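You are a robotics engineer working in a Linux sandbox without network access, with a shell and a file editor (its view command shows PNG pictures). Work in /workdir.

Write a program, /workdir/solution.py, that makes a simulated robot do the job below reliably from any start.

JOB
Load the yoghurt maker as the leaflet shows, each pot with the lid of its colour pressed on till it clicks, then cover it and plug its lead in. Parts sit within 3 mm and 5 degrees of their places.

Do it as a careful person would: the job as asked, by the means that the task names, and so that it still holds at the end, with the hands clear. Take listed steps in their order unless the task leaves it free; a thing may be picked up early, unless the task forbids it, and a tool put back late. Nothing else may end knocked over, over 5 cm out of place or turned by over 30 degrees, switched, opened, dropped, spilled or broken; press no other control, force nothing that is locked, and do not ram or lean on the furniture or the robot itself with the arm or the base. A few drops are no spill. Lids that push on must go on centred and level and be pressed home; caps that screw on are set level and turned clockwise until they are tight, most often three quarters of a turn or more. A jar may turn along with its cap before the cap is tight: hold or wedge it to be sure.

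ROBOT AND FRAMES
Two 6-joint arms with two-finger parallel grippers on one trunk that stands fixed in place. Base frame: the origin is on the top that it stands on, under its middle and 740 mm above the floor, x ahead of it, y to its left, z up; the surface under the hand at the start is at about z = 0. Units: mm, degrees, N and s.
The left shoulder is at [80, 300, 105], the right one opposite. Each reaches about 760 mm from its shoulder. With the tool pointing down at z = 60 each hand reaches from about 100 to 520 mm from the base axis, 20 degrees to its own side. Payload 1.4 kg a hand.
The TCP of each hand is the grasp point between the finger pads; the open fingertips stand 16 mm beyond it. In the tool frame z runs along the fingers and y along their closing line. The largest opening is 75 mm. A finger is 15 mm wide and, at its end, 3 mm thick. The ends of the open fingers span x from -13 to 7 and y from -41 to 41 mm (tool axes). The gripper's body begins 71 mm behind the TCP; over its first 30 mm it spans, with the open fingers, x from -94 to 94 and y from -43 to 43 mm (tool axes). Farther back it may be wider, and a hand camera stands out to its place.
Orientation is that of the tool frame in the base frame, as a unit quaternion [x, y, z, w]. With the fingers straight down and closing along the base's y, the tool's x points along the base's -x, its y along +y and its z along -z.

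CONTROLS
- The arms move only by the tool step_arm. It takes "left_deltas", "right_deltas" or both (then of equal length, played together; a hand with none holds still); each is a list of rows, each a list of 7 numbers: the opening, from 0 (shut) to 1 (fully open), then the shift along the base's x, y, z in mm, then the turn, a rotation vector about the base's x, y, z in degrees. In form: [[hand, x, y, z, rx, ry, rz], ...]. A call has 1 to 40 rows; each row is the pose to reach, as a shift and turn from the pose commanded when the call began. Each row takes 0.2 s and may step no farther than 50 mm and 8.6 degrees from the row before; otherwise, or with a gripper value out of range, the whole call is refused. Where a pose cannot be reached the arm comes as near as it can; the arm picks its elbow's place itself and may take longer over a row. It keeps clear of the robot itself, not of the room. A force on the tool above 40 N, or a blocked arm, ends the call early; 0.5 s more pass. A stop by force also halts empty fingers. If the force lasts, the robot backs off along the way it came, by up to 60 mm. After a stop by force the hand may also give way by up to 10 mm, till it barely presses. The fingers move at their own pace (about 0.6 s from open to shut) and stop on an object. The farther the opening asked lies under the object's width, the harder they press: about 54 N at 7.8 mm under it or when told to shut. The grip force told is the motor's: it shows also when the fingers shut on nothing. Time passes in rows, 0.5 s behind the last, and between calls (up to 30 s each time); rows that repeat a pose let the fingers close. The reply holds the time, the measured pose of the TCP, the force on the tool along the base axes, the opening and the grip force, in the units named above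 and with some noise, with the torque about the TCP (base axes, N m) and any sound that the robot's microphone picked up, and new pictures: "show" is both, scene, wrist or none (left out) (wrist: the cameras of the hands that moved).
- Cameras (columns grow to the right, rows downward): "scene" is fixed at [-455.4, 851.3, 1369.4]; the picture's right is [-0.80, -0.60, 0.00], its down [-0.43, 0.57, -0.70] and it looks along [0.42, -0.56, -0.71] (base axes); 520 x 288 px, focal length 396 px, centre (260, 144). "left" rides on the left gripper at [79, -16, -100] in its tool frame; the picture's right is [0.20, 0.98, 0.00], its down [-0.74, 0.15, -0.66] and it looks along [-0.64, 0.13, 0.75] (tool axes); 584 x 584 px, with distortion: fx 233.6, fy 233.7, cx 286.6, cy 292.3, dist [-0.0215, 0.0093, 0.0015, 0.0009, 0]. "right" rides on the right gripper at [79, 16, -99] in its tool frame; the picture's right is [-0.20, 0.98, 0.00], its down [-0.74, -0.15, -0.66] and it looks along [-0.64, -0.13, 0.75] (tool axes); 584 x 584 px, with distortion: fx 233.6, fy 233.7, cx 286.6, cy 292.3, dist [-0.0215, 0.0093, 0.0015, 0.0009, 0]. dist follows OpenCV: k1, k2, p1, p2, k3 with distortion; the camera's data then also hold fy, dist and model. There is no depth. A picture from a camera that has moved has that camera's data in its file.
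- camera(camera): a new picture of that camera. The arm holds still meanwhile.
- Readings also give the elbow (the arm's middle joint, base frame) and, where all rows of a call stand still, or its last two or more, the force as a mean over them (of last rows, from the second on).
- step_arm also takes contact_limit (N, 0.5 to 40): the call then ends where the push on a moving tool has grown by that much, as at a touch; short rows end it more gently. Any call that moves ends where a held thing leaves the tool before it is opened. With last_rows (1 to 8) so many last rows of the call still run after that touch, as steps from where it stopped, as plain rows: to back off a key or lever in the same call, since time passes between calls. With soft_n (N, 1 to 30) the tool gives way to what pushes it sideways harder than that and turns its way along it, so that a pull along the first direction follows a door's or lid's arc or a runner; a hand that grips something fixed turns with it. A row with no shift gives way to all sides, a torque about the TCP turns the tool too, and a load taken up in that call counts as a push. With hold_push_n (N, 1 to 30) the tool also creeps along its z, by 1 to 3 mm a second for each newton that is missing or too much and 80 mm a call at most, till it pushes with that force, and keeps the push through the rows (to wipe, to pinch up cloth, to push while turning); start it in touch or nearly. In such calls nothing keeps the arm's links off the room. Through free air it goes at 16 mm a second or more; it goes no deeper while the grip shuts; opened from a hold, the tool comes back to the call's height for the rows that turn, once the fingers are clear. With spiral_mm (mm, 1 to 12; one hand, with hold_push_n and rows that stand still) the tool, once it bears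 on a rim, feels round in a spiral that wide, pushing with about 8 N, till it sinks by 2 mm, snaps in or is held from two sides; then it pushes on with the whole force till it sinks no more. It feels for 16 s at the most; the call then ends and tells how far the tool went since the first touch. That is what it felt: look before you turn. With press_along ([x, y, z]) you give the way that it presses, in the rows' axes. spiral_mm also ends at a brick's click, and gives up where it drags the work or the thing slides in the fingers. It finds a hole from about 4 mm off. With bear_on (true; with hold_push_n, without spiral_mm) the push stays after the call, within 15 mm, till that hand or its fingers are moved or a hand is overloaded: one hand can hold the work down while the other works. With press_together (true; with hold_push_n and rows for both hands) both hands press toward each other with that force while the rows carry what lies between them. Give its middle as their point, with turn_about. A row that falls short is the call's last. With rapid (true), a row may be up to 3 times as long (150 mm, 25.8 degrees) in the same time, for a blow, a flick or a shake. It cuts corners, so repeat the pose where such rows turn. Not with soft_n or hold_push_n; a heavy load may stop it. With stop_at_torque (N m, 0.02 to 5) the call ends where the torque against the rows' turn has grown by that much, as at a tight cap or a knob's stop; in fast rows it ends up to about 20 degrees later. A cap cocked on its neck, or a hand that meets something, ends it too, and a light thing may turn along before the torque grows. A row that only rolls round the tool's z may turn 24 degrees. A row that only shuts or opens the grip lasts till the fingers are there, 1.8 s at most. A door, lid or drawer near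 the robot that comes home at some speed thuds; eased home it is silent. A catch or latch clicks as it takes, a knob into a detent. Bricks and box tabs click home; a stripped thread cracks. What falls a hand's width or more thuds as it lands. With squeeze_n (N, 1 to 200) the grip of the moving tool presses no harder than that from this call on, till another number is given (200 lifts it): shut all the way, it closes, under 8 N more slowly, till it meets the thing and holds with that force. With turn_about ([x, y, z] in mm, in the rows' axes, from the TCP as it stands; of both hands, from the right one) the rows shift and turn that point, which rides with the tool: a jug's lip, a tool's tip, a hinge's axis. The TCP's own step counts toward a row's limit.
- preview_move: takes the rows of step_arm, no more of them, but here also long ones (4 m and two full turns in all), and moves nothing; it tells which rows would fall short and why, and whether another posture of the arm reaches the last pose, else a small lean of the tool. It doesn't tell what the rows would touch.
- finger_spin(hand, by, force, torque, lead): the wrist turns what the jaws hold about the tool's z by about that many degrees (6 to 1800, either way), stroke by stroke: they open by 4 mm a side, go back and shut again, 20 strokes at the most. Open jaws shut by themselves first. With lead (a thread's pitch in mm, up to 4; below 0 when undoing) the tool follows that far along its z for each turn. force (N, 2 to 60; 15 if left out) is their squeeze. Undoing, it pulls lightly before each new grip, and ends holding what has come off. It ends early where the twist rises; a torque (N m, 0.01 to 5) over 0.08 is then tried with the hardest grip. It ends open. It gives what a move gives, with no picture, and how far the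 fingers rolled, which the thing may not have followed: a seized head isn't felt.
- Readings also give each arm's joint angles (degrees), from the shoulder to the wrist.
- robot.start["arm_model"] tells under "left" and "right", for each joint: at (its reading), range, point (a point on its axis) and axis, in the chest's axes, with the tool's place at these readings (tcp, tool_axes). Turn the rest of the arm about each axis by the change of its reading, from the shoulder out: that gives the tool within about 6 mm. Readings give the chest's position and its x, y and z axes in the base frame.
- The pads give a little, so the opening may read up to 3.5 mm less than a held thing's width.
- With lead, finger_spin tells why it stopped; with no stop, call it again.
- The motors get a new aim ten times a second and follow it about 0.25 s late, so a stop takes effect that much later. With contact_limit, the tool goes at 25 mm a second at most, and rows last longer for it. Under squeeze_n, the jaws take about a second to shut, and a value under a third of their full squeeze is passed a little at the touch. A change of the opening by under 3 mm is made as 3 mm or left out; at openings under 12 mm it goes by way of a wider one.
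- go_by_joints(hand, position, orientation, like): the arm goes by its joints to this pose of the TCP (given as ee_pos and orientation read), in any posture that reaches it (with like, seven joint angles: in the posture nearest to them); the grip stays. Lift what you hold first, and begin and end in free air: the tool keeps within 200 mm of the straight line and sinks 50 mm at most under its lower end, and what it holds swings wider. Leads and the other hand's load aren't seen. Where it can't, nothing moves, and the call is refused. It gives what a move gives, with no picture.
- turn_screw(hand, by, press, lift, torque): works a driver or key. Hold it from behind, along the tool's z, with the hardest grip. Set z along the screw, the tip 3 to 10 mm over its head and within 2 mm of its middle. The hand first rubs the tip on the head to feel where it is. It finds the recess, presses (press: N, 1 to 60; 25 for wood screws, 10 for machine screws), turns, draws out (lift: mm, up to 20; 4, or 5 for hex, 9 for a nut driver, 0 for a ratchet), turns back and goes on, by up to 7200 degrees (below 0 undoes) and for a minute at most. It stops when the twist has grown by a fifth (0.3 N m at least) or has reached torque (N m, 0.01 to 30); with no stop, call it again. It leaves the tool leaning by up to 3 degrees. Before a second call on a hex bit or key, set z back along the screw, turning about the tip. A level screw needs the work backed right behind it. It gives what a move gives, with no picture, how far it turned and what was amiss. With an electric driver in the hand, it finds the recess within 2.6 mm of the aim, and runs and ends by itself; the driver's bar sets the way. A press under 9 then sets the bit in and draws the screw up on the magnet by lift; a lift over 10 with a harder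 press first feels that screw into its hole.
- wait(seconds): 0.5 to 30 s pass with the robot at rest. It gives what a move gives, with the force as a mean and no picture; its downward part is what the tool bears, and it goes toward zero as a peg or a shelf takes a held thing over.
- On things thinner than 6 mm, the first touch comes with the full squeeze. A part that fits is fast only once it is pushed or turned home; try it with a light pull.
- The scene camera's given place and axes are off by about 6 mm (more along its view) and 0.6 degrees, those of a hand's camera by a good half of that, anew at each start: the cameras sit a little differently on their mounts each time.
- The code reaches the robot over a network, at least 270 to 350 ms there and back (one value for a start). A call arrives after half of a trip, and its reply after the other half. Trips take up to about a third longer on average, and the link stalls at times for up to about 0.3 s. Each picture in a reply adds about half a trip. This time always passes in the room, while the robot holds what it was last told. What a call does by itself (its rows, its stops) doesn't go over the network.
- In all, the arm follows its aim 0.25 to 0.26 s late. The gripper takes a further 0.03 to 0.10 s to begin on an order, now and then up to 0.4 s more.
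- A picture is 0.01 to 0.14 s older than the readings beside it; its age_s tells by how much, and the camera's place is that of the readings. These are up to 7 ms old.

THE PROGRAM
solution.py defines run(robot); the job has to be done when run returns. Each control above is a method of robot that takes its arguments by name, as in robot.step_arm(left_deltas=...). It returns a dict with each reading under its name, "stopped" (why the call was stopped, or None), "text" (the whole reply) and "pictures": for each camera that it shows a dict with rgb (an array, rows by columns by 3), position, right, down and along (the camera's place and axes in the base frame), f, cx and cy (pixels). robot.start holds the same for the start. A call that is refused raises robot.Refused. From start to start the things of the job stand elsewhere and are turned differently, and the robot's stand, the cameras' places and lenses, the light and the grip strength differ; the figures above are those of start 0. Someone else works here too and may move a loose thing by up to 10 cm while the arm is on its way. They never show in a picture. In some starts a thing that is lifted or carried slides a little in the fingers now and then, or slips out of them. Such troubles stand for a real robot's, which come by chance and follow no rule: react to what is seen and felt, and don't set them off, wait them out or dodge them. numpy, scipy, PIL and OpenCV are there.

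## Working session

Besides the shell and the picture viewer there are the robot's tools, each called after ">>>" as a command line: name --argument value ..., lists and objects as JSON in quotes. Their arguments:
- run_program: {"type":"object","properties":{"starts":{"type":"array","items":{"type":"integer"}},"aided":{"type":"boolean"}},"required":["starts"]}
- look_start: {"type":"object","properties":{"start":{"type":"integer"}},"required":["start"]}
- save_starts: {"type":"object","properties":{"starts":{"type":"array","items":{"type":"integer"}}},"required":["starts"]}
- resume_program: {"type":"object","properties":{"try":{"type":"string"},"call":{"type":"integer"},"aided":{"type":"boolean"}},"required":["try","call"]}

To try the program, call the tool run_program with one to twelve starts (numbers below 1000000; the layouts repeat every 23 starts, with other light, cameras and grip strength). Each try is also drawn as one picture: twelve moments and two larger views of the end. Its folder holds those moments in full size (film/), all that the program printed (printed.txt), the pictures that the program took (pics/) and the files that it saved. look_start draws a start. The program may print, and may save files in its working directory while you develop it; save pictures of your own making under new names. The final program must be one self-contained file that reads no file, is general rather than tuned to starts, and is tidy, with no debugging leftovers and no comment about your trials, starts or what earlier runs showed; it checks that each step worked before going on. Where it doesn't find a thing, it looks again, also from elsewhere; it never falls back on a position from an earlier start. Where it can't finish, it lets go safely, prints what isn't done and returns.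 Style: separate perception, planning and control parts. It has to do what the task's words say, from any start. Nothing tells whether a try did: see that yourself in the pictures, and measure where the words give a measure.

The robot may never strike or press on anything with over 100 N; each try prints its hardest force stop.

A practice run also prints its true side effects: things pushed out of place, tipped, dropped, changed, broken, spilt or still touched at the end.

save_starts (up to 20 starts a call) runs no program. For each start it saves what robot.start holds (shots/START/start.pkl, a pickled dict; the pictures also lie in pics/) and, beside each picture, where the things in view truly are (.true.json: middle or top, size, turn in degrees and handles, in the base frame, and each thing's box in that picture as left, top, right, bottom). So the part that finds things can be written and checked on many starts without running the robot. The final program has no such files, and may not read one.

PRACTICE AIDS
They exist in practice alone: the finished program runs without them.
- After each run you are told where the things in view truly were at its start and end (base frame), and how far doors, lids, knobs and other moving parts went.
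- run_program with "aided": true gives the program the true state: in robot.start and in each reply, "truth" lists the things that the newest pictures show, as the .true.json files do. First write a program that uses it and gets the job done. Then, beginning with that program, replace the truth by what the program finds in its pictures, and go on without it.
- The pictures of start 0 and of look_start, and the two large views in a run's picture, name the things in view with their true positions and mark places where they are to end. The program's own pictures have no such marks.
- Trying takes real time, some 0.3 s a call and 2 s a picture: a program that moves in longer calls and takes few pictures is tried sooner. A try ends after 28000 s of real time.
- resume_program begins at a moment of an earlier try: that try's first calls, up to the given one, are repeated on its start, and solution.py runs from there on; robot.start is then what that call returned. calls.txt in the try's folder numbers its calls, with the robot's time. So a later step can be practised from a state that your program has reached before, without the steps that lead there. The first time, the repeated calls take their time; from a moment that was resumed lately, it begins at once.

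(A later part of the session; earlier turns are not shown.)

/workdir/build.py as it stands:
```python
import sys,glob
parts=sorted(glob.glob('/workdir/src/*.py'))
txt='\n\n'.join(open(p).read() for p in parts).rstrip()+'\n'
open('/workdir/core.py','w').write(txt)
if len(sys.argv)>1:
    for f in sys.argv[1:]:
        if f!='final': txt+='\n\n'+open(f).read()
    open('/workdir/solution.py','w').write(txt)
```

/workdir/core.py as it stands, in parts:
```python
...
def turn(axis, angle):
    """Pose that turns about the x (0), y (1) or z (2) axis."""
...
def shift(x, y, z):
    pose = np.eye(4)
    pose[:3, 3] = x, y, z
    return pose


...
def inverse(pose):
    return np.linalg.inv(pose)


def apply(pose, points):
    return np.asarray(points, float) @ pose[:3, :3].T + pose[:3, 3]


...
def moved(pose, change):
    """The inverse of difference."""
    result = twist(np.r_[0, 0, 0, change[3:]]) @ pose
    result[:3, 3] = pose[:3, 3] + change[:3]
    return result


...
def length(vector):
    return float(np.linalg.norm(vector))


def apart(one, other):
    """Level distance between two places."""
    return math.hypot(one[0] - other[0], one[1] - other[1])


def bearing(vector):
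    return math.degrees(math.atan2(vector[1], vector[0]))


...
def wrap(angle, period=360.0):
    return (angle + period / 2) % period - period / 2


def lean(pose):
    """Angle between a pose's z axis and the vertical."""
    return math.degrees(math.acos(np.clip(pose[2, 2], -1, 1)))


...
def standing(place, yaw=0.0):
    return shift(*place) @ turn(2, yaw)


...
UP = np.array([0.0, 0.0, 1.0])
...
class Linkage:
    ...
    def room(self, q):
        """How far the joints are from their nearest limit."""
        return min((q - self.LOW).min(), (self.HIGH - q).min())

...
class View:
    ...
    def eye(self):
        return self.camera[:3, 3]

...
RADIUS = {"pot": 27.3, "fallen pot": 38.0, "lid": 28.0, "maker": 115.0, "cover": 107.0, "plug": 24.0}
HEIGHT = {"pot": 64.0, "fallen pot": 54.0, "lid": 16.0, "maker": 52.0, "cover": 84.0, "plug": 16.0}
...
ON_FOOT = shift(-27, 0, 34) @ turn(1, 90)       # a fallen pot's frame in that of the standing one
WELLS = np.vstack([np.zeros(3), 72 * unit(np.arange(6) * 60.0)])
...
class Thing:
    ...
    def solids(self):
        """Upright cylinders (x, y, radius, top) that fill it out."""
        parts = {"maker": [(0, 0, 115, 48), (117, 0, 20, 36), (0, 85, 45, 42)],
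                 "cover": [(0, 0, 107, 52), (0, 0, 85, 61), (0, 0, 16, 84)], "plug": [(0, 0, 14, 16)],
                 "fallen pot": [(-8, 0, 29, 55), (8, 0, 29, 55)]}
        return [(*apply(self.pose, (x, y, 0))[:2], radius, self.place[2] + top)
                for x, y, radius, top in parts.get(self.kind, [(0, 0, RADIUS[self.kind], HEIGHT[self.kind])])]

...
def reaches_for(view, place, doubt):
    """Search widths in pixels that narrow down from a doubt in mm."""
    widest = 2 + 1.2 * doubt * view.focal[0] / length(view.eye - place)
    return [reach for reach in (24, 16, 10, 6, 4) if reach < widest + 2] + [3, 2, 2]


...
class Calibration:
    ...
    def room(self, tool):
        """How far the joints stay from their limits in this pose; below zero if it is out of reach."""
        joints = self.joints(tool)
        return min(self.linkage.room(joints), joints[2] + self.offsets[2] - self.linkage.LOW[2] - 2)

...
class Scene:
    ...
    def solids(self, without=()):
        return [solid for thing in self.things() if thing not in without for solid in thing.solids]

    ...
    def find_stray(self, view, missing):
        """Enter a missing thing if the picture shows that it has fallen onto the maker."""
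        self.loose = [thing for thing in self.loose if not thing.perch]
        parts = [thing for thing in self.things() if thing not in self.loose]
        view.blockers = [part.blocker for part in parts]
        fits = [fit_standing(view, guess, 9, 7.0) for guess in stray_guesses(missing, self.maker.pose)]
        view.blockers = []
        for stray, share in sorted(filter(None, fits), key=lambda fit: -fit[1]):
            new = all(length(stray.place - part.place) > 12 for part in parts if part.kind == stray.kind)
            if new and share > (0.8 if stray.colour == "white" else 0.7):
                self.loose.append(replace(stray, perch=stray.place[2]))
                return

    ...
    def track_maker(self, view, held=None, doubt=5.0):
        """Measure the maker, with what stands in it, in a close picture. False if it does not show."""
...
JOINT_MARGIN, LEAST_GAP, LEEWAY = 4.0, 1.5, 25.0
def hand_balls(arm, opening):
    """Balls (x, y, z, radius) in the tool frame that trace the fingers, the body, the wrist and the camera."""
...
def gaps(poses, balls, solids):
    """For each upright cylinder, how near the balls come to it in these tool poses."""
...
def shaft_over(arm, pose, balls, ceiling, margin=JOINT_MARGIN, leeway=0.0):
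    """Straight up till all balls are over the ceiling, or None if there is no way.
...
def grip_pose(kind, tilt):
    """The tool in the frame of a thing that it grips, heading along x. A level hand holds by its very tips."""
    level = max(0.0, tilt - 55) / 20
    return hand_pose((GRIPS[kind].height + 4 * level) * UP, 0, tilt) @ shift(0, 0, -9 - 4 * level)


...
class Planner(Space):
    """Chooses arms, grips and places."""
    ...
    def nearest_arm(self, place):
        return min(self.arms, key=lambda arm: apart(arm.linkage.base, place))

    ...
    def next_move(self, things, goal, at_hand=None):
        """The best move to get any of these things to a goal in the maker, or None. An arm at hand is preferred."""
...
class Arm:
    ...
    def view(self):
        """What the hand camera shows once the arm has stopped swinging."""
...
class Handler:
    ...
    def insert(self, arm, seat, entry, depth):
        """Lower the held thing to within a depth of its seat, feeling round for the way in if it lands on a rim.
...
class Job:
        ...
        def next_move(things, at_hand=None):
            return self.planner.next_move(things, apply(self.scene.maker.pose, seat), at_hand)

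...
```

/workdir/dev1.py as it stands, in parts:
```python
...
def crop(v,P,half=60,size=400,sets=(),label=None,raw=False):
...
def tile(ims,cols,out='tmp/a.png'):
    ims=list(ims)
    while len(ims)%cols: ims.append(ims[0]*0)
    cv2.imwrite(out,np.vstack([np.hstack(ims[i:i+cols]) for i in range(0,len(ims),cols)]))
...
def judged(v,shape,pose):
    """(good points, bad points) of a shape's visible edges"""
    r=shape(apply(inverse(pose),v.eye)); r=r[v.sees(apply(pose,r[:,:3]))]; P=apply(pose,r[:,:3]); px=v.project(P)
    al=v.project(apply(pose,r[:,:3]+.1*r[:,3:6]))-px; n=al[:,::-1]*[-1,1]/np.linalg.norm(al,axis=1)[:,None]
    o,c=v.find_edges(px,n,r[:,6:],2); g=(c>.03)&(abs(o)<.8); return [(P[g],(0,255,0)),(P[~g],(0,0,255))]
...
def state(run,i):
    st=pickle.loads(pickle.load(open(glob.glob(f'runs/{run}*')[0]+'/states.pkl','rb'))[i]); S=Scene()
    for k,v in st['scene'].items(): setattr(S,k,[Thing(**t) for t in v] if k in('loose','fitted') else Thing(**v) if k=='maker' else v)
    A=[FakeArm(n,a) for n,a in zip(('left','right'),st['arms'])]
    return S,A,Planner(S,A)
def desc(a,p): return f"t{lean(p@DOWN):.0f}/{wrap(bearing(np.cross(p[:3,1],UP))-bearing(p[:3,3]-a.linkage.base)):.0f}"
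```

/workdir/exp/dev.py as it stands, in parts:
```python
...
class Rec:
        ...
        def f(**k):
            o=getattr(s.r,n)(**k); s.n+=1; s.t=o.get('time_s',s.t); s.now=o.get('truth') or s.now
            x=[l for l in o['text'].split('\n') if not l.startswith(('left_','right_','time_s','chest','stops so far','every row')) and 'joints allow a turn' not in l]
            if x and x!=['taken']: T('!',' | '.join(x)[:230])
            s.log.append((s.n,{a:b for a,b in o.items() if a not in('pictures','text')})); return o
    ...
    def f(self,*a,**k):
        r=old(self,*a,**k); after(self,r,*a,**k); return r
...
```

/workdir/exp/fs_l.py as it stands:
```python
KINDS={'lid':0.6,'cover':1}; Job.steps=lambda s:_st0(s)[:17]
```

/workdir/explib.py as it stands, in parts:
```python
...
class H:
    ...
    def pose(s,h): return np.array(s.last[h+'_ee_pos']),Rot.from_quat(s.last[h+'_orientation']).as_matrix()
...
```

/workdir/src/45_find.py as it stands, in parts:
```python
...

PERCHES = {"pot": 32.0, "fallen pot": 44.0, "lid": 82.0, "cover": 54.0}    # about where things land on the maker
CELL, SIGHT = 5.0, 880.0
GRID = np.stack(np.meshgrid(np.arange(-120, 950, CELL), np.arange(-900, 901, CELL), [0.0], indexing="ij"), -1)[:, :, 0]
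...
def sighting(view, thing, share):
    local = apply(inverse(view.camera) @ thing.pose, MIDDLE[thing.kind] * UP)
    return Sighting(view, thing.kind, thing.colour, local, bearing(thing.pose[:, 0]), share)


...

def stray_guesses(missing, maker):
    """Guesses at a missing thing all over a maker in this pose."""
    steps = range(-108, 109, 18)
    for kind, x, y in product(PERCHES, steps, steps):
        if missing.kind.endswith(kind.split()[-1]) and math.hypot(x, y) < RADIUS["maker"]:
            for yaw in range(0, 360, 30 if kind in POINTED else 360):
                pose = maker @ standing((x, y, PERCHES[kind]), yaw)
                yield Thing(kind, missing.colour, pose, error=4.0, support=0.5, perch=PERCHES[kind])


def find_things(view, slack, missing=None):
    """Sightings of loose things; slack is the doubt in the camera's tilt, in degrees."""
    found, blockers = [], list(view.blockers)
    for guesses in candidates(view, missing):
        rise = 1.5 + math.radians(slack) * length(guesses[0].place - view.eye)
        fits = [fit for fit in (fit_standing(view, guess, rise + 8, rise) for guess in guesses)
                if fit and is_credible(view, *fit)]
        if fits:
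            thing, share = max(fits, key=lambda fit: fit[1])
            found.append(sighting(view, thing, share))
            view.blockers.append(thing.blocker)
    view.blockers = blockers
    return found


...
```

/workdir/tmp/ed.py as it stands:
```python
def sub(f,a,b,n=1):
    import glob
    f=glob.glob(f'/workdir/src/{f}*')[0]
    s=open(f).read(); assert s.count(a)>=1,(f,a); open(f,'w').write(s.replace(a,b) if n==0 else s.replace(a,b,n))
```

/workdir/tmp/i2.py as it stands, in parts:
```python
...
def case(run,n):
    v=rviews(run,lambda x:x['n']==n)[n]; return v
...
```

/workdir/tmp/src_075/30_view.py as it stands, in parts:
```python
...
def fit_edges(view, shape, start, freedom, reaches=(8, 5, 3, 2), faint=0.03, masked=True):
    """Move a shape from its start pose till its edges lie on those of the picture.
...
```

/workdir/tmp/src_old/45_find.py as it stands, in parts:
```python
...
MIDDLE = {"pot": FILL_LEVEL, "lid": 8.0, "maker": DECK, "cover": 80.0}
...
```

View /workdir/tmp/a.png

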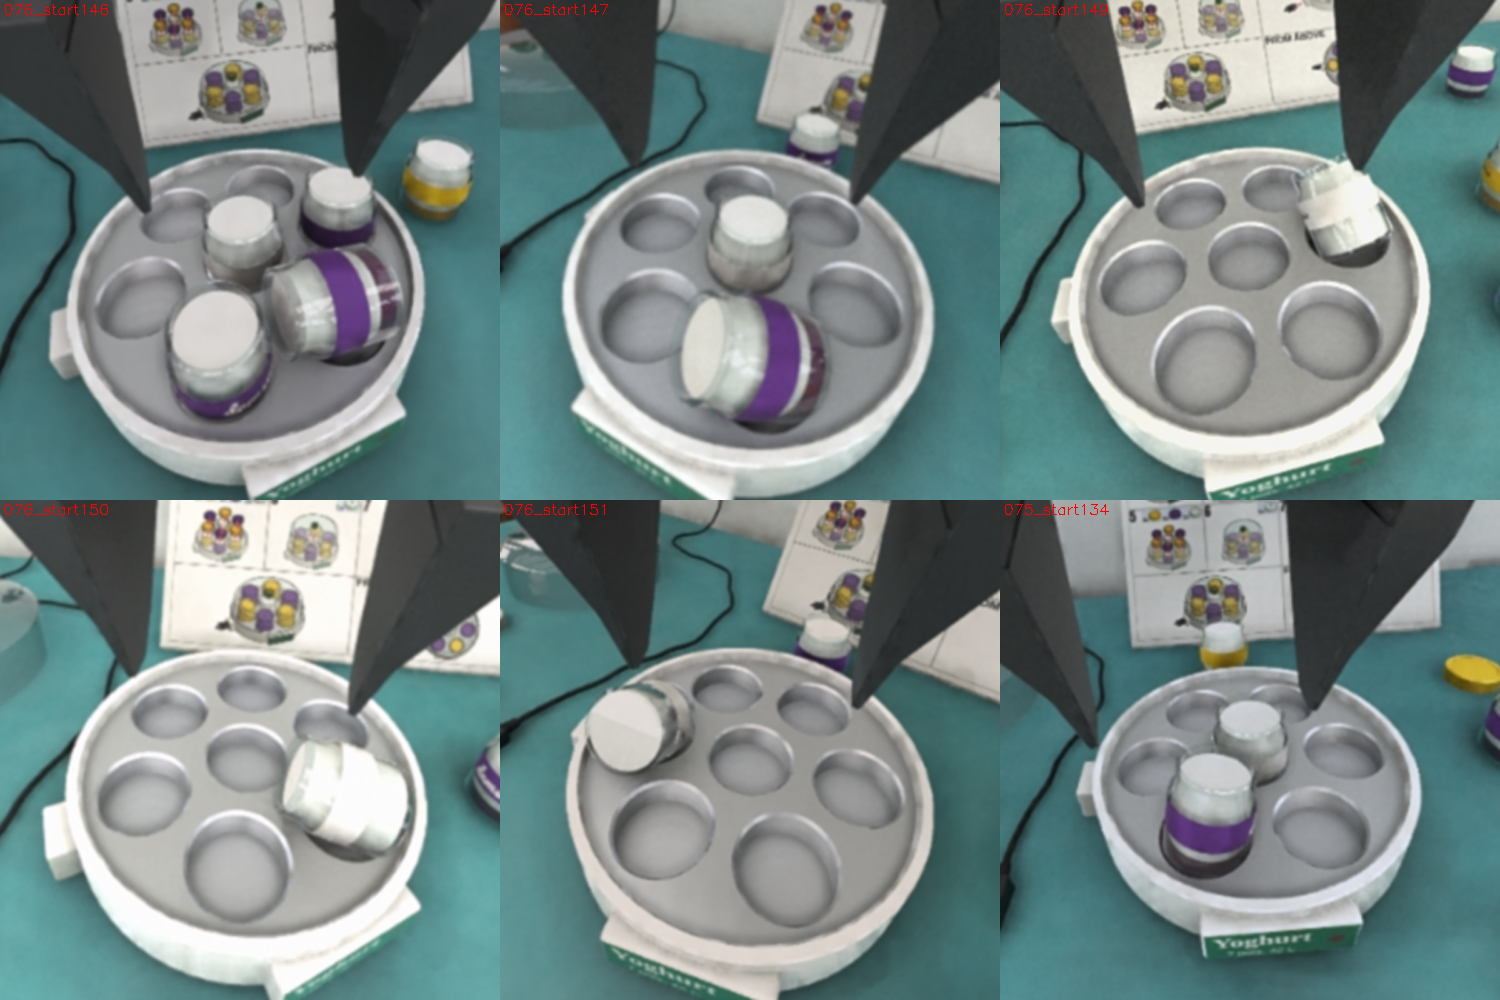

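```bash
cd /workdir && grep -n "TONES\b\|^ANY\|^LIGHT\|^DARK\|LIGHT," src/30_view.py | head; sed -n '/^class Fit/,/^def fit_edges/p' src/30_view.py; cat > tmp/i3.py <<'E'
from dev1 import *
sys.path.insert(0,'tmp'); from i2 import CASES,case
ims=[]
for c in CASES:
    v=case(*c); S=v.scene; S.track_maker(v); col='white' if c[0][-3:] in('149','150','151') else 'purple'
    v.blockers=[p.blocker for p in map(S.on_maker,S.fitted)]
    t0=time.process_time(); R=[]
    for w,yaw,pitch in product(range(7),range(0,360,20),range(-60,61,20)):
        if any(apart(p.place,WELLS[w])<10 for p in S.fitted): continue
        P=S.maker.pose@standing(WELLS[w]+61*UP,yaw)@turn(1,pitch)@shift(0,0,-27)
        t=Thing('fallen pot',col,P); f=fit_edges(v,t.edges,P,[9,9,7,12,12,12],reaches_for(v,t.place,9)); R.append((f.share,f.count,w,yaw,pitch,f.pose))
    R=[r for r in R if r[1]>=25]; R.sort(key=lambda r:-r[0]); print(c,round(time.process_time()-t0))
    tr=[t for t in v.truth if t['tilt']>8 and 'pot' in t['name']][0]; print('  truth',apply(inverse(S.maker.pose),tr['centre']).round(),tr['tilt'])
    seen=[]
    for r in R:
        C=apply(inverse(S.maker.pose)@r[5],(0,0,27))
        if all(length(C-a)>6 or r[5][:3,0]@b<.95 for a,b in seen):
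            seen.append((C,r[5][:3,0])); print('  ',round(r[0],2),r[1:5],C.round(),round(lean(r[5]@inverse(ON_FOOT))))
        if len(seen)>2: break
    ims.append(crop(v,tr['centre'],80,400,judged(v,t.edges,R[0][5])))
tile(ims,3)
E
./py tmp/i3.py
```

```text
6:ANY, LIGHT, DARK = (0, 0, 0), (0.33, 0.33, 0.33), (-0.33, -0.33, -0.33)
7:TONES = {"yellow": (0.7, 0.1, -0.8), "purple": (0.6, -1.0, 0.4), "white": (0.8, 0, 0), "green": (-0.3, 0.9, -1.0)}
class Fit:
    pose: np.ndarray
    share: float        # of the visible edge samples that the picture confirms
    count: int          # of confirmed samples

    @property
    def score(self):
        return self.share * self.count


def best_fit(fits):
    return max(fits, key=lambda fit: fit.score)


def fit_edges(view, shape, start, freedom, reaches=(8, 5, 3, 2), faint=0.03, masked=True):
('076_start146', 397) 5
  truth [-27.  59.  62.] 78
   0.62 (55, 3, 180, -20) [-36.  53.  47.] 83
   0.62 (45, 3, 340, 0) [-27.  60.  61.] 105
   0.44 (34, 3, 220, 40) [-37.  66.  66.] 48
('076_start147', 149) 7
  truth [-24.  66.  61.] 57
   0.79 (69, 3, 200, 20) [-26.  67.  61.] 57
   0.62 (50, 3, 20, -20) [-26.  67.  60.] 124
   0.47 (26, 6, 160, 60) [ 32. -60.  54.] 31
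('076_start149', 55) 8
  truth [-66. -13.  61.] 47
   0.67 (53, 4, 260, -20) [-70.  -7.  59.] 117
   0.62 (29, 0, 80, -60) [ 2.  2. 53.] 147
   0.6 (41, 2, 160, -60) [36. 63. 51.] 163
('076_start150', 140) 7
  truth [-36.  44.  62.] 73
   0.62 (53, 3, 280, 20) [-37.  60.  60.] 62
   0.6 (37, 3, 40, -60) [-32.  61.  63.] 145
   0.58 (42, 0, 0, -60) [ 3. 10. 69.] 151
('076_start151', 88) 7
  truth [67. 18. 60.] 123
   0.67 (53, 1, 100, -40) [73.  5. 58.] 122
   0.59 (44, 4, 20, -60) [-73.  -3.  47.] 153
   0.57 (47, 4, 240, 0) [-76. -11.  47.] 93
('075_start134', 89) 6
  truth [33. 59. 61.] 15
   0.7 (60, 2, 20, 60) [32. 55. 61.] 16
   0.65 (51, 2, 200, -60) [32. 56. 62.] 165
   0.46 (36, 2, 280, 60) [31. 59. 69.] 22
```

View /workdir/tmp/a.png

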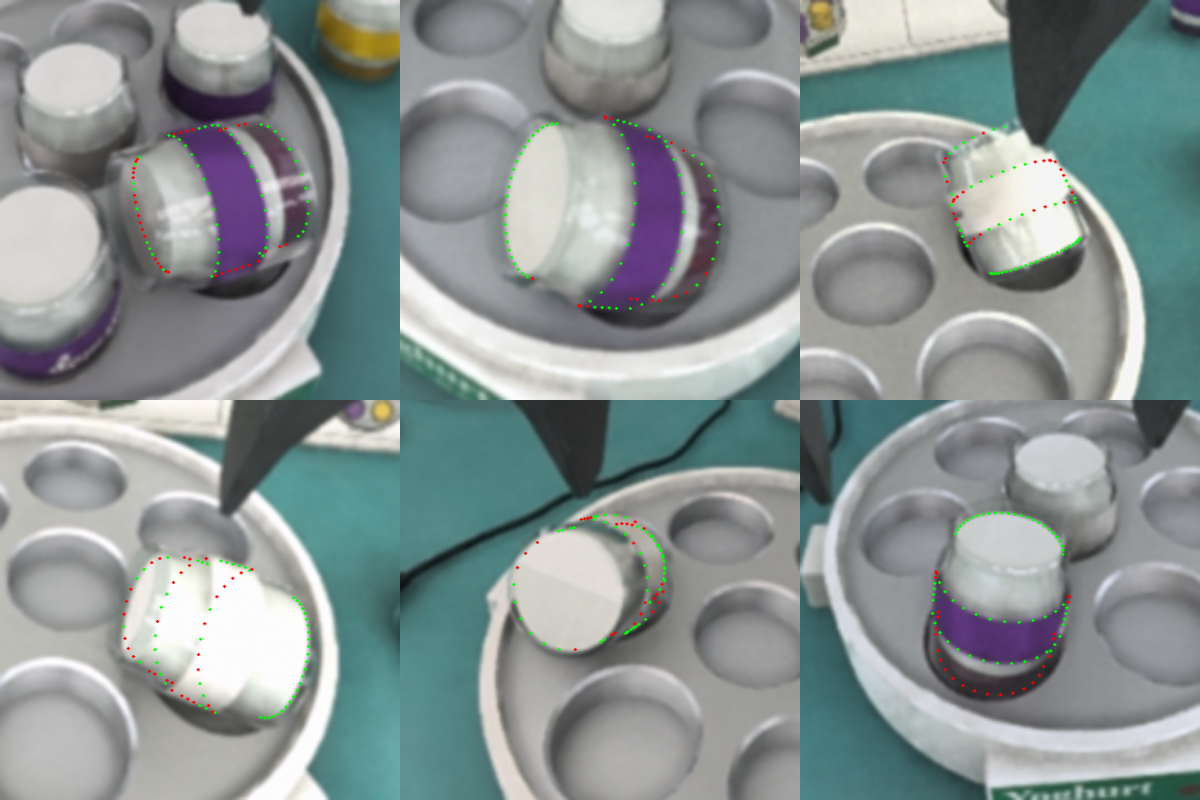

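```bash
cd /workdir && PYTHONPATH=tmp python3 - <<'E'
from ed import sub
import re
s=open('src/45_find.py').read()
a=s.index('def stray_guesses'); b=s.index('def find_things')
s=s[:a]+'''def stray_guesses(missing, maker):
    """Guesses at a missing thing all over a maker in this pose. A pot may also lodge in a well at any slant."""
    kind, steps = missing.kind.split()[-1], range(-108, 109, 18)
    poses = [(kind, shift(x, y, PERCHES[kind])) for x, y in product(steps, steps) if math.hypot(x, y) < RADIUS["maker"]]
    if kind == "pot":
        poses += [("fallen pot", standing(well + LODGED * UP, yaw) @ turn(1, slant) @ shift(0, 0, -RADIUS["pot"]))
                  for well, yaw, slant in product(WELLS, range(0, 360, 20), range(-20, 61, 20))]
    return [Thing(kind, missing.colour, maker @ pose, error=4.0, support=0.5, perch=pose[2, 3]) for kind, pose in poses]


'''+s[b:]
s=s.replace('''PERCHES = {"pot": 32.0, "fallen pot": 44.0, "lid": 82.0, "cover": 54.0}    # about where things land on the maker
''','''PERCHES = {"pot": 32.0, "lid": 82.0, "cover": 54.0}     # about how high things land on the maker
LODGED = 61.0                                           # how high a slanting pot has its middle in a well
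''')
open('src/45_find.py','w').write(s)
sub('40','''    @property
    def name(self):''','''    @property
    def middle(self):
        return apply(self.pose, MIDDLE[self.kind] * UP)

    @property
    def name(self):''')
sub('45','''    local = apply(inverse(view.camera) @ thing.pose, MIDDLE[thing.kind] * UP)
''','''    local = apply(inverse(view.camera), thing.middle)
''')
sub('55','''            new = all(length(stray.place - part.place) > 12 for part in parts if part.kind == stray.kind)
''','''            new = all(length(stray.middle - part.middle) > 0.6 * HEIGHT[part.kind]
                      for part in parts if stray.kind.endswith(part.kind))
''')
E
cat > tmp/i4.py <<'E'
from dev1 import *
sys.path.insert(0,'tmp'); from i2 import CASES,case
for c in CASES:
    v=case(*c); S=v.scene; S.track_maker(v); col='white' if c[0][-3:] in('149','150','151') else 'purple'
    t0=time.process_time(); S.find_stray(v,Thing('pot',col,np.eye(4))); st=[t for t in S.loose if t.perch]
    tr=[t for t in v.truth if t['tilt']>8 and 'pot' in t['name']][0]; print(c,round(time.process_time()-t0),'truth',apply(inverse(S.maker.pose),tr['centre']).round(),tr['tilt'])
    if st:
        t=st[0]; print('  ',t.name,apply(inverse(S.maker.pose),t.middle).round(),round(lean(t.pose@inverse(ON_FOOT))),round(lean(t.pose)))
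        _,A,_=state(c[0],2); P=Planner(S,A); m=P.next_move([t],apply(S.maker.pose,WELLS[6]+24*UP))
        print('  ',m and (m.action,m.arm.name,desc(m.arm,m.pick.pose),m.goal,m.cost),round(time.process_time()-t0))
E
./py tmp/i4.py
```

```text
('076_start146', 397) 7 truth [-27.  59.  62.] 78
   purple fallen pot [-29.  59.  59.] 78 12
   None 7
('076_start147', 149) 7 truth [-24.  66.  61.] 57
   purple fallen pot [-27.  68.  61.] 56 34
   None 7
('076_start149', 55) 6 truth [-66. -13.  61.] 47
('076_start150', 140) 6 truth [-36.  44.  62.] 73
('076_start151', 88) 5 truth [67. 18. 60.] 123
('075_start134', 89) 6 truth [33. 59. 61.] 15
   purple pot [27. 51. 84.] 100 15
   ('fit', 'right', 't2/-42', array([ 418.12, -265.77,   25.3 ]), np.float64(2.1666033664641176)) 6
```

```bash
cd /workdir && cat > tmp/i5.py <<'E'
from dev1 import *
sys.path.insert(0,'tmp'); from i2 import CASES,case
for c in CASES[:2]:
    v=case(*c); S=v.scene; S.track_maker(v); S.find_stray(v,Thing('pot','purple',np.eye(4))); t=[t for t in S.loose if t.perch][0]
    _,A,_=state(c[0],2); P=Planner(S,A); a=P.nearest_arm(t.place); print(c,wrap(bearing(t.pose[:,0])-bearing(t.place-a.linkage.base)),t.place)
    for side,tilt,op in product((0,180),(0,15,30,48),(75,64)):
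        p=t.pose@turn(2,side)@grip_pose('fallen pot',tilt); sh=shaft_over(a,p,hand_balls(a,op),P.ceiling,leeway=LEEWAY)
        ps=[moved(p,o) for o in sh.offsets] if sh else [p]
        print(side,tilt,op,desc(a,p),round(a.calibration.room(p)),bool(sh),'own',gaps(ps,hand_balls(a,op),t.solids).min().round(1),'other',gaps(ps,hand_balls(a,op),S.solids([t])).min().round(1))
E
./py tmp/i5.py
```

```text
('076_start146', 397) -73.24506168366247 [ 342.48 -337.02   34.35]
0 0 75 t12/-71 20 True own 7.3 other -11.2
0 0 64 t12/-71 20 True own 1.8 other -6.1
0 15 75 t3/-72 25 True own 6.8 other -4.0
0 15 64 t3/-72 25 True own 1.3 other -3.7
0 30 75 t18/-72 28 True own 7.2 other -8.5
0 30 64 t18/-72 28 True own 1.7 other -4.1
0 48 75 t36/-73 30 True own 7.0 other -11.6
0 48 64 t36/-73 30 True own 1.5 other -9.3
180 0 75 t12/109 14 True own 6.8 other -8.8
180 0 64 t12/109 14 True own 1.4 other -4.6
180 15 75 t27/109 4 False own 6.9 other -4.7
180 15 64 t27/109 4 False own 1.4 other -1.5
180 30 75 t42/109 -8 False own 7.0 other -9.2
180 30 64 t42/109 -8 False own 1.5 other -6.7
180 48 75 t60/110 -25 False own 7.0 other -17.5
180 48 64 t60/110 -25 False own 1.7 other -14.5
('076_start147', 149) -67.74077033403233 [322.18 145.79  40.52]
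0 0 75 t34/-63 2 False own 7.5 other -5.0
0 0 64 t34/-63 2 False own 2.0 other 0.2
0 15 75 t19/-63 12 True own 7.3 other -2.9
0 15 64 t19/-63 12 True own 1.9 other 0.6
0 30 75 t4/-64 21 True own 6.6 other -2.8
0 30 64 t4/-64 21 True own 1.2 other 2.6
0 48 75 t14/-64 29 True own 7.1 other -1.3
0 48 64 t14/-64 29 True own 1.6 other 3.3
180 0 75 t34/117 -8 False own 6.6 other -4.7
180 0 64 t34/117 -8 False own 1.1 other -0.3
180 15 75 t49/117 -19 False own 6.9 other -2.8
180 15 64 t49/117 -19 False own 1.5 other 0.0
180 30 75 t64/117 -32 False own 7.4 other -6.0
180 30 64 t64/117 -32 False own 1.9 other -6.0
180 48 75 t82/118 -48 False own 7.3 other -18.5
180 48 64 t82/118 -48 False own 1.8 other -18.5
```

```bash
cd /workdir && python3 build.py && python3 tmp/lint.py; rm -rf runs/076*/pics runs/075*/film; EXTRA="exp/fs.py exp/fs_l.py" ./mk; df -h /workdir | tail -1
```

```text
/dev/vda        252G  3.5G   78G   5% /
```

>>> run_program --starts '[152,153,154,155,156,157]' --aided true

```text
start 152: the program ran to its end; ended at 1057 s after 472 calls; force stops 0; side effects: none; picture: runs/077_start152/film.png
truly, at the start (base frame, mm): yoghurt maker middle [396.0, 180.0, 26.0], turned -135.0 degrees; plain yoghurt pot middle [146.0, 33.0, 32.0], turned 18.0 degrees; damson yoghurt pot middle [274.0, 321.0, 32.0], turned -57.0 degrees; quince yoghurt pot middle [232.0, -117.0, 32.0], turned -51.0 degrees; damson yoghurt pot middle [349.0, -127.0, 32.0], turned 47.0 degrees; quince yoghurt pot middle [269.0, 56.0, 32.0], turned 51.0 degrees; damson yoghurt pot middle [148.0, 151.0, 32.0], turned -60.0 degrees; quince yoghurt pot middle [428.0, -35.0, 32.0], turned 15.0 degrees; clear cover middle [756.0, 323.0, 42.0], turned -118.0 degrees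; white pot lid middle [628.0, 468.0, 8.0], turned -66.0 degrees; purple pot lid middle [676.0, 587.0, 8.0], turned 135.0 degrees; yellow pot lid middle [381.0, 400.0, 8.0], turned -35.0 degrees; purple pot lid middle [582.0, 642.0, 8.0], turned -78.0 degrees; yellow pot lid middle [99.0, -148.0, 8.0], turned -131.0 degrees; purple pot lid middle [351.0, 583.0, 8.0], turned 145.0 degrees; yellow pot lid middle [492.0, 522.0, 8.0], turned -113.0 degrees
truly, at the end (base frame, mm): yoghurt maker middle [391.0, 181.0, 26.0], turned -129.0 degrees; plain yoghurt pot middle [388.0, 174.0, 56.0], turned 68.0 degrees; damson yoghurt pot middle [361.0, 241.0, 56.0], turned -104.0 degrees; quince yoghurt pot middle [433.0, 231.0, 56.0], turned -25.0 degrees; damson yoghurt pot middle [459.0, 163.0, 56.0], turned 83.0 degrees; quince yoghurt pot middle [317.0, 185.0, 56.0], turned 61.0 degrees; damson yoghurt pot middle [345.0, 118.0, 56.0], turned -65.0 degrees; quince yoghurt pot middle [414.0, 107.0, 56.0], turned 29.0 degrees; clear cover middle [756.0, 323.0, 42.0], turned -118.0 degrees; white pot lid middle [405.0, 299.0, 28.0], turned 167.0 degrees; purple pot lid middle [676.0, 587.0, 8.0], turned 135.0 degrees; yellow pot lid middle [381.0, 400.0, 8.0], turned -35.0 degrees; purple pot lid middle [582.0, 642.0, 8.0], turned -78.0 degrees; yellow pot lid middle [99.0, -148.0, 8.0], turned -131.0 degrees; purple pot lid middle [351.0, 583.0, 8.0], turned 145.0 degrees; yellow pot lid middle [492.0, 522.0, 8.0], turned -113.0 degrees
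349 lid_pot ('white', 0) RIG drop
382 lid_pot ('white', 0) no white lid is to be found within reach
469 lid_pot ('white', 0) no white lid is to be found within reach
Could not press a white lid on the pot in well 0: no white lid is to be found within reach.
Not done: press a white lid on the pot in well 0; press a purple lid on the pot in well 2; press a purple lid on the pot in well 4; press a purple lid on the pot in well 6; press a yellow lid on the pot in well 1; press a yellow lid on the pot in well 3; press a yellow lid on the pot in well 5; put the cover on.
calls 472 time 1056.9 cpu 109

start 153: the program ran to its end; ended at 766 s after 371 calls; force stops 0; side effects: none; picture: runs/077_start153/film.png
truly, at the start (base frame, mm): yoghurt maker middle [352.0, -292.0, 26.0], turned -90.0 degrees; plain yoghurt pot middle [536.0, -409.0, 32.0], turned 123.0 degrees; damson yoghurt pot middle [360.0, -554.0, 32.0], turned -113.0 degrees; quince yoghurt pot middle [459.0, -586.0, 32.0], turned -12.0 degrees; damson yoghurt pot middle [407.0, -703.0, 32.0], turned 42.0 degrees; quince yoghurt pot middle [171.0, -498.0, 32.0], turned 54.0 degrees; damson yoghurt pot middle [251.0, -767.0, 32.0], turned 162.0 degrees; quince yoghurt pot middle [543.0, -516.0, 32.0], turned -117.0 degrees; clear cover middle [521.0, 58.0, 42.0], turned -101.0 degrees; white pot lid middle [165.0, -154.0, 8.0], turned -150.0 degrees; purple pot lid middle [225.0, 130.0, 8.0], turned -27.0 degrees; yellow pot lid middle [162.0, -271.0, 8.0], turned -134.0 degrees; purple pot lid middle [258.0, -30.0, 8.0], turned 155.0 degrees; yellow pot lid middle [438.0, -474.0, 8.0], turned -94.0 degrees; purple pot lid middle [341.0, -12.0, 8.0], turned -88.0 degrees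; yellow pot lid middle [338.0, 104.0, 8.0], turned 24.0 degrees
truly, at the end (base frame, mm): yoghurt maker middle [353.0, -292.0, 26.0], turned -90.0 degrees; plain yoghurt pot middle [354.0, -300.0, 56.0], turned 136.0 degrees; damson yoghurt pot middle [292.0, -264.0, 56.0], turned -70.0 degrees; quince yoghurt pot middle [292.0, -336.0, 56.0], turned 30.0 degrees; damson yoghurt pot middle [416.0, -264.0, 56.0], turned 97.0 degrees; quince yoghurt pot middle [354.0, -228.0, 56.0], turned 115.0 degrees; damson yoghurt pot middle [354.0, -371.0, 56.0], turned 170.0 degrees; quince yoghurt pot middle [417.0, -336.0, 56.0], turned -99.0 degrees; clear cover middle [521.0, 58.0, 42.0], turned -101.0 degrees; white pot lid middle [259.0, -301.0, 76.0], turned -151.0 degrees; yellow pot lid middle [162.0, -271.0, 8.0], turned -134.0 degrees; purple pot lid middle [258.0, -30.0, 8.0], turned 155.0 degrees; yellow pot lid middle [438.0, -474.0, 8.0], turned -94.0 degrees; purple pot lid middle [341.0, -12.0, 8.0], turned -88.0 degrees; yellow pot lid middle [338.0, 104.0, 8.0], turned 24.0 degrees; lead plug middle [277.0, -120.0, 8.0], turned 90.0 degrees
309 lid_pot ('white', 0) RIG drop
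342 lid_pot ('white', 0) no white lid is to be found within reach
368 lid_pot ('white', 0) no white lid is to be found within reach
Could not press a white lid on the pot in well 0: no white lid is to be found within reach.
Not done: press a white lid on the pot in well 0; press a purple lid on the pot in well 2; press a purple lid on the pot in well 4; press a purple lid on the pot in well 6; press a yellow lid on the pot in well 1; press a yellow lid on the pot in well 3; press a yellow lid on the pot in well 5; put the cover on.
calls 371 time 765.4 cpu 82

start 154: the program ran to its end; ended at 837 s after 397 calls; force stops 1, the hardest at 78 N; side effects: none; picture: runs/077_start154/film.png
truly, at the start (base frame, mm): yoghurt maker middle [352.0, -292.0, 26.0], turned -90.0 degrees; plain yoghurt pot middle [127.0, -432.0, 32.0], turned 57.0 degrees; quince yoghurt pot middle [524.0, -377.0, 32.0], turned -88.0 degrees; damson yoghurt pot middle [408.0, -709.0, 32.0], turned -37.0 degrees; quince yoghurt pot middle [427.0, -464.0, 32.0], turned -94.0 degrees; damson yoghurt pot middle [169.0, -605.0, 32.0], turned 163.0 degrees; quince yoghurt pot middle [321.0, -490.0, 32.0], turned 25.0 degrees; clear cover middle [529.0, 72.0, 42.0], turned -72.0 degrees; white pot lid middle [322.0, 55.0, 8.0], turned -75.0 degrees; purple pot lid middle [165.0, 184.0, 8.0], turned -89.0 degrees; yellow pot lid middle [308.0, -47.0, 8.0], turned -101.0 degrees; purple pot lid middle [173.0, -145.0, 8.0], turned 130.0 degrees; yellow pot lid middle [511.0, -599.0, 8.0], turned -22.0 degrees; purple pot lid middle [134.0, -39.0, 8.0], turned -150.0 degrees; yellow pot lid middle [265.0, 156.0, 8.0], turned 179.0 degrees; lead plug middle [277.0,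 -120.0, 8.0], turned 90.0 degrees
truly, at the end (base frame, mm): yoghurt maker middle [353.0, -292.0, 26.0], turned -90.0 degrees; plain yoghurt pot middle [354.0, -300.0, 56.0], turned 77.0 degrees; damson yoghurt pot middle [292.0, -264.0, 56.0], turned 120.0 degrees; quince yoghurt pot middle [354.0, -228.0, 56.0], turned -79.0 degrees; damson yoghurt pot middle [416.0, -264.0, 56.0], turned 18.0 degrees; quince yoghurt pot middle [292.0, -335.0, 56.0], turned -63.0 degrees; damson yoghurt pot middle [355.0, -372.0, 56.0], turned -170.0 degrees; quince yoghurt pot middle [417.0, -335.0, 56.0], turned 55.0 degrees; clear cover middle [529.0, 72.0, 42.0], turned -72.0 degrees; white pot lid middle [325.0, -95.0, 12.0], turned 100.0 degrees; purple pot lid middle [165.0, 184.0, 8.0], turned -89.0 degrees; yellow pot lid middle [307.0, -42.0, 8.0], turned -99.0 degrees; purple pot lid middle [173.0, -145.0, 8.0], turned 130.0 degrees; purple pot lid middle [134.0, -39.0, 8.0], turned -150.0 degrees; lead plug middle [277.0, -120.0, 8.0], turned 90.0 degrees
317 lid_pot ('white', 0) RIG drop
361 lid_pot ('white', 0) the right arm was stopped
394 lid_pot ('white', 0) no white lid is to be found within reach
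Could not press a white lid on the pot in well 0: no white lid is to be found within reach.
Not done: press a white lid on the pot in well 0; press a purple lid on the pot in well 2; press a purple lid on the pot in well 4; press a purple lid on the pot in well 6; press a yellow lid on the pot in well 1; press a yellow lid on the pot in well 3; press a yellow lid on the pot in well 5; put the cover on.
calls 397 time 836.5 cpu 88

start 155: the program ran to its end; ended at 938 s after 426 calls; force stops 2, the hardest at 57 N; side effects: none; picture: runs/077_start155/film.png
truly, at the start (base frame, mm): yoghurt maker middle [352.0, -292.0, 26.0], turned -90.0 degrees; plain yoghurt pot middle [175.0, -343.0, 32.0], turned 142.0 degrees; damson yoghurt pot middle [399.0, -625.0, 32.0], turned -134.0 degrees; quince yoghurt pot middle [49.0, -482.0, 32.0], turned 24.0 degrees; damson yoghurt pot middle [523.0, -258.0, 32.0], turned 0.0 degrees; quince yoghurt pot middle [215.0, -534.0, 32.0], turned 1.0 degrees; damson yoghurt pot middle [282.0, -623.0, 32.0], turned -82.0 degrees; quince yoghurt pot middle [425.0, -480.0, 32.0], turned 83.0 degrees; clear cover middle [537.0, 31.0, 42.0], turned -94.0 degrees; white pot lid middle [356.0, 66.0, 8.0], turned 174.0 degrees; purple pot lid middle [182.0, 149.0, 8.0], turned -63.0 degrees; yellow pot lid middle [314.0, -27.0, 8.0], turned -98.0 degrees; purple pot lid middle [155.0, 54.0, 8.0], turned 59.0 degrees; yellow pot lid middle [388.0, -749.0, 8.0], turned -168.0 degrees; purple pot lid middle [173.0, -118.0, 8.0], turned 113.0 degrees; yellow pot lid middle [262.0, 240.0, 8.0], turned -87.0 degrees
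truly, at the end (base frame, mm): yoghurt maker middle [353.0, -292.0, 26.0], turned -90.0 degrees; damson yoghurt pot middle [298.0, -262.0, 61.0], turned -83.0 degrees; damson yoghurt pot middle [354.0, -371.0, 56.0], turned -70.0 degrees; quince yoghurt pot middle [292.0, -335.0, 56.0], turned 116.0 degrees; clear cover middle [537.0, 31.0, 42.0], turned -94.0 degrees; white pot lid middle [289.0, -88.0, 16.0], turned -164.0 degrees; purple pot lid middle [182.0, 149.0, 8.0], turned -63.0 degrees; yellow pot lid middle [314.0, -27.0, 8.0], turned -98.0 degrees; purple pot lid middle [155.0, 54.0, 8.0], turned 59.0 degrees; yellow pot lid middle [388.0, -749.0, 8.0], turned -168.0 degrees; yellow pot lid middle [262.0, 240.0, 8.0], turned -87.0 degrees; lead plug middle [277.0, -120.0, 8.0], turned 90.0 degrees
31 load_pot ('white', 0) the white pot is no longer where it was
319 lid_pot ('white', 0) RIG drop
384 lid_pot ('white', 0) the right arm was stopped
423 lid_pot ('white', 0) the right arm was stopped
Could not press a white lid on the pot in well 0: the right arm was stopped.
Not done: press a white lid on the pot in well 0; press a purple lid on the pot in well 2; press a purple lid on the pot in well 4; press a purple lid on the pot in well 6; press a yellow lid on the pot in well 1; press a yellow lid on the pot in well 3; press a yellow lid on the pot in well 5; put the cover on.
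calls 426 time 937.5 cpu 107

start 156: the program ran to its end; ended at 1552 s after 762 calls; force stops 0; side effects: none; picture: runs/077_start156/film.png
truly, at the start (base frame, mm): yoghurt maker middle [352.0, -242.0, 26.0], turned -90.0 degrees; plain yoghurt pot middle [180.0, -417.0, 32.0], turned 25.0 degrees; damson yoghurt pot middle [176.0, -227.0, 32.0], turned -155.0 degrees; quince yoghurt pot middle [484.0, -478.0, 32.0], turned -117.0 degrees; damson yoghurt pot middle [333.0, -537.0, 32.0], turned 132.0 degrees; quince yoghurt pot middle [447.0, -573.0, 32.0], turned 124.0 degrees; damson yoghurt pot middle [547.0, -580.0, 32.0], turned 116.0 degrees; quince yoghurt pot middle [279.0, -443.0, 32.0], turned 132.0 degrees; clear cover middle [517.0, 82.0, 42.0], turned -89.0 degrees; white pot lid middle [290.0, 49.0, 8.0], turned -128.0 degrees; purple pot lid middle [97.0, 125.0, 8.0], turned -94.0 degrees; yellow pot lid middle [196.0, 126.0, 8.0], turned -168.0 degrees; purple pot lid middle [130.0, -2.0, 8.0], turned -59.0 degrees; yellow pot lid middle [294.0, -674.0, 8.0], turned -15.0 degrees; purple pot lid middle [530.0, -227.0, 8.0], turned -5.0 degrees; yellow pot lid middle [327.0, 172.0, 8.0], turned 41.0 degrees
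truly, at the end (base frame, mm): yoghurt maker middle [353.0, -242.0, 26.0], turned -90.0 degrees; plain yoghurt pot middle [354.0, -250.0, 56.0], turned 110.0 degrees; damson yoghurt pot middle [354.0, -322.0, 56.0], turned -157.0 degrees; quince yoghurt pot middle [355.0, -179.0, 56.0], turned -101.0 degrees; damson yoghurt pot middle [292.0, -214.0, 56.0], turned 179.0 degrees; damson yoghurt pot middle [417.0, -214.0, 56.0], turned 162.0 degrees; quince yoghurt pot middle [292.0, -286.0, 56.0], turned 169.0 degrees; clear cover middle [361.0, -173.0, 89.0], turned -99.0 degrees; white pot lid middle [354.0, -250.0, 84.0], turned -175.0 degrees; purple pot lid middle [292.0, -214.0, 84.0], turned -175.0 degrees; yellow pot lid middle [355.0, -179.0, 84.0], turned 127.0 degrees; purple pot lid middle [417.0, -214.0, 84.0], turned -70.0 degrees; yellow pot lid middle [292.0, -286.0, 84.0], turned 174.0 degrees; purple pot lid middle [354.0, -322.0, 84.0], turned -68.0 degrees; yellow pot lid middle [417.0, -286.0, 84.0], turned -2.0 degrees; lead plug middle [277.0, -70.0, 8.0], turned 90.0 degrees
339 lid_pot ('purple', 2) RIG drop
399 lid_pot ('purple', 4) RIG drop
576 lid_pot ('yellow', 3) RIG drop
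636 lid_pot ('yellow', 5) RIG drop
698 put_cover_on () RIG drop
731 put_cover_on () no cover is to be found within reach
759 put_cover_on () no cover is to be found within reach
Could not put the cover on: no cover is to be found within reach.
Not done: put the cover on.
calls 762 time 1551.6 cpu 172

start 157: the program ran to its end; ended at 1733 s after 686 calls; force stops 0; side effects: none; picture: runs/077_start157/film.png
truly, at the start (base frame, mm): yoghurt maker middle [352.0, -292.0, 26.0], turned -90.0 degrees; plain yoghurt pot middle [115.0, -639.0, 32.0], turned 82.0 degrees; damson yoghurt pot middle [341.0, -743.0, 32.0], turned -9.0 degrees; quince yoghurt pot middle [540.0, -297.0, 32.0], turned 13.0 degrees; damson yoghurt pot middle [377.0, -535.0, 32.0], turned 34.0 degrees; quince yoghurt pot middle [212.0, -465.0, 32.0], turned -74.0 degrees; damson yoghurt pot middle [347.0, -651.0, 32.0], turned -56.0 degrees; quince yoghurt pot middle [460.0, -673.0, 32.0], turned 53.0 degrees; clear cover middle [513.0, 34.0, 42.0], turned -86.0 degrees; white pot lid middle [328.0, 58.0, 8.0], turned -88.0 degrees; purple pot lid middle [152.0, -221.0, 8.0], turned 34.0 degrees; yellow pot lid middle [344.0, -54.0, 8.0], turned 70.0 degrees; purple pot lid middle [163.0, 27.0, 8.0], turned 91.0 degrees; yellow pot lid middle [487.0, -567.0, 8.0], turned 35.0 degrees; yellow pot lid middle [335.0, 226.0, 8.0], turned -52.0 degrees; lead plug middle [277.0, -120.0, 8.0], turned 90.0 degrees
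truly, at the end (base frame, mm): 
313 lid_pot ('white', 0) RIG drop
373 lid_pot ('purple', 2) RIG drop
430 lid_pot ('purple', 4) RIG drop
531 lid_pot ('purple', 6) RIG drop
636 lid_pot ('purple', 6) the lid could not be fetched
683 lid_pot ('purple', 6) the fingers met something on their way to the lid
Could not press a purple lid on the pot in well 6: the fingers met something on their way to the lid.
Not done: press a purple lid on the pot in well 6; press a yellow lid on the pot in well 1; press a yellow lid on the pot in well 3; press a yellow lid on the pot in well 5; put the cover on.
calls 686 time 1732.8 cpu 506
```

```bash
cd /workdir; W=210 ./trc 077_start154 316 364 | grep -v "drift" | head -60; echo; W=210 ./trc 077_start155 318 386 | grep -v "drift" | head -70
```

```text
316 581s DROPPED white lid at [107.7  21.8 137.7] seat [ 0.   0.  76.5] 14 20
317 582s TROUBLE lid_pot RIG drop
319 585s lookout [ 349.1 -246.     0. ]
321 588s lookout [ 354.3 -299.5    1.8]
323 592s  maker True [ 353.2 -301.2    0.2] 89.74 0.72/372 n2 ([ 357.2, -301.5,    0. ]), 90.0)
323 592s STRAY white lid [] truth []
323 592s plan 0
323 592s lookout [ 349.1 -246.     0. ]
325 597s plan 0
325 597s lookout [ 353.2 -301.2    0.2]
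327 601s  maker True [ 353.3 -301.5    0.4] 89.54 0.70/359 n2 ([ 357.2, -301.5,    0. ]), 90.0)
327 601s STRAY white lid [] truth []
327 601s plan 0
327 601s lookout [ 443.2 -301.6    0.2]
329 606s plan 1 fit right white lid [ 620.  -520.8    0. ] t40/0 [ 353.3 -301.5   76.9] 6.12
331 615s  confirm white lid False [ 620.  -520.8    0. ] 0.22/10 ([ 511., -599.,    0.]), 0)
331 615s plan 0
331 615s lookout [ 620.  -520.8    0. ]
333 619s plan 0
333 619s lookout [ 353.3 -301.5    0.4]
335 627s  maker True [ 353.5 -299.7   -0.1] 89.79 0.73/362 n2 ([ 357.2, -301.5,    0. ]), 90.0)
335 627s STRAY white lid [] truth []
335 627s plan 0
335 627s lookout [ 443.3 -302.     0.4]
337 632s plan 1 fit right white lid [ 621.8 -518.4    0. ] t40/0 [ 353.5 -299.7   76.4] 6.12
339 641s  confirm white lid False [ 621.8 -518.4    0. ] 0.20/9 ([ 511., -599.,    0.]), 0)
339 641s plan 0
339 641s lookout [ 621.8 -518.4    0. ]
341 645s plan 0
341 645s lookout [ 353.5 -299.7   -0.1]
343 653s  maker True [ 353.4 -300.     0.5] 89.9 0.71/364 n2 ([ 357.2, -301.5,    0. ]), 90.0)
343 653s STRAY white lid [] truth []
343 653s plan 0
343 653s lookout [ 443.5 -299.6   -0.1]
345 658s plan 0
345 658s lookout [ 320. -300.    0.]
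347 663s plan 0
347 663s lookout [ 243.8 -116.2    0. ]
349 668s  confirm plug True [ 277.2 -118.5   -3.6] 0.89/40 None
349 668s plan 0
349 668s lookout [399.4  39.4   0. ]
351 674s plan 0
351 674s lookout [ 243.8 -483.8    0. ]
353 683s plan 0
353 683s lookout [ 399.4 -639.4    0. ]
355 689s plan 0
355 689s lookout [320. 300.   0.]
358 700s plan 1 drag right white lid [ 731.2 -279.9    0. ] t52/90 [ 651.2 -282.3    0. ] 14.4
361 718s ! stopped in row 17 (right hand): the force on the tool passed its limit at 78 N (the readings are from after the stop); the commanded pose is now the measured one
361 718s TROUBLE lid_pot the right arm was stopped
363 721s plan 1 drag right white lid [ 731.2 -279.9    0. ] t52/-90 [ 651.2 -282.3    0. ] 14.4

318 598s DROPPED white lid at [ 77.2  13.2 136.8] seat [ 0.   0.  76.5] 16 21
319 600s TROUBLE lid_pot RIG drop
321 603s lookout [ 345.4 -276.8    0. ]
323 606s lookout [ 348.8 -302.4    1.3]
325 610s  maker True [ 348.1 -304.6   -0. ] 89.3 0.69/357 n2 ([ 357.2, -301.5,    0. ]), 90.0)
325 610s STRAY white lid [('white lid', [ 39., -50.,  85.]), 8)] truth []
325 610s plan 1 fit right white lid [ 398.1 -265.2   77.3] t6/-15 [ 348.1 -304.6   76.5] 10.24
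327 620s  confirm white lid False [ 398.1 -265.2   77.3] 0.43/18 ([289., -88.,   8.]), 160)
327 620s plan 0
327 620s lookout [ 398.1 -265.2   77.3]
329 624s plan 0
329 624s lookout [ 348.1 -304.6   -0. ]
331 628s  maker True [ 348.1 -306.    -0.1] 89.36 0.69/359 n2 ([ 357.2, -301.5,    0. ]), 90.0)
331 628s STRAY white lid [] truth []
331 628s plan 0
331 628s lookout [ 438.1 -306.    -0. ]
333 633s plan 0
333 633s lookout [ 320. -300.    0.]
335 637s plan 0
335 637s lookout [ 243.8 -116.2    0. ]
337 643s  confirm plug True [ 272.2 -122.4   -3.7] 0.74/34 None
337 643s plan 0
337 643s lookout [399.4  39.4   0. ]
339 649s plan 0
339 649s lookout [ 243.8 -483.8    0. ]
341 658s plan 0
341 658s lookout [ 399.4 -639.4    0. ]
343 664s plan 0
343 664s lookout [320. 300.   0.]
346 675s plan 1 fit right white lid [ 667.6 -236.8    0. ] t40/0 [ 348.1 -306.    76.4] 6.42
350 692s  confirm white lid False [ 667.6 -236.8    0. ] 0.04/2 ([289., -88.,   8.]), 160)
350 692s plan 0
350 692s lookout [ 667.6 -236.8    0. ]
352 696s plan 0
352 696s lookout [ 348.1 -306.    -0.1]
354 703s  maker True [ 348.4 -304.2   -0.1] 89.46 0.68/346 n2 ([ 357.2, -301.5,    0. ]), 90.0)
354 703s STRAY white lid [('white lid', [ 39., -51.,  85.]), 5)] truth []
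354 703s plan 1 fit right white lid [ 399.9 -265.2   77.1] t10/-15 [ 348.4 -304.2   76.4] 5.96
356 710s  confirm white lid False [ 399.9 -265.2   77.1] 0.41/19 ([289., -88.,   8.]), 160)
356 710s plan 0
356 710s lookout [ 399.9 -265.2   77.1]
358 714s plan 0
358 714s lookout [ 348.4 -304.2   -0.1]
360 718s  maker True [ 348.3 -305.1    0. ] 89.47 0.70/366 n2 ([ 357.2, -301.5,    0. ]), 90.0)
360 718s STRAY white lid [('white lid', [ 38., -52.,  84.]), 3)] truth []
360 718s plan 1 fit right white lid [ 400.6 -267.    76.3] t14/0 [ 348.3 -305.1   76.5] 5.02
362 724s  confirm white lid False [ 400.6 -267.    76.3] 0.52/22 ([289., -88.,   8.]), 160)
362 724s plan 0
362 724s lookout [ 400.6 -267.    76.3]
364 728s plan 0
364 728s lookout [ 348.3 -305.1    0. ]
366 732s  maker True [ 348.5 -305.4    0.1] 89.34 0.69/361 n2 ([ 357.2, -301.5,    0. ]), 90.0)
366 732s STRAY white lid [] truth []
366 732s plan 0
366 732s lookout [ 438.3 -306.7    0. ]
368 738s plan 0
368 738s lookout [ 320. -300.    0.]
370 742s plan 0
370 742s lookout [ 243.8 -116.2    0. ]
372 748s  confirm plug True [ 272.6 -122.5   -4.6] 0.72/33 None
372 748s plan 0
372 748s lookout [399.4  39.4   0. ]
374 754s plan 0
374 754s lookout [ 243.8 -483.8    0. ]
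376 763s plan 0
376 763s lookout [ 399.4 -639.4    0. ]
378 769s plan 0
378 769s lookout [320. 300.   0.]
381 780s plan 1 drag right white lid [ 733.6 -235.7    0. ] t52/90 [ 653.9 -243.3    0. ] 14.5
384 799s ! stopped in row 17 (right hand): the force on the tool passed its limit at 55 N (the readings are from after the stop); the commanded pose is now the measured one
```

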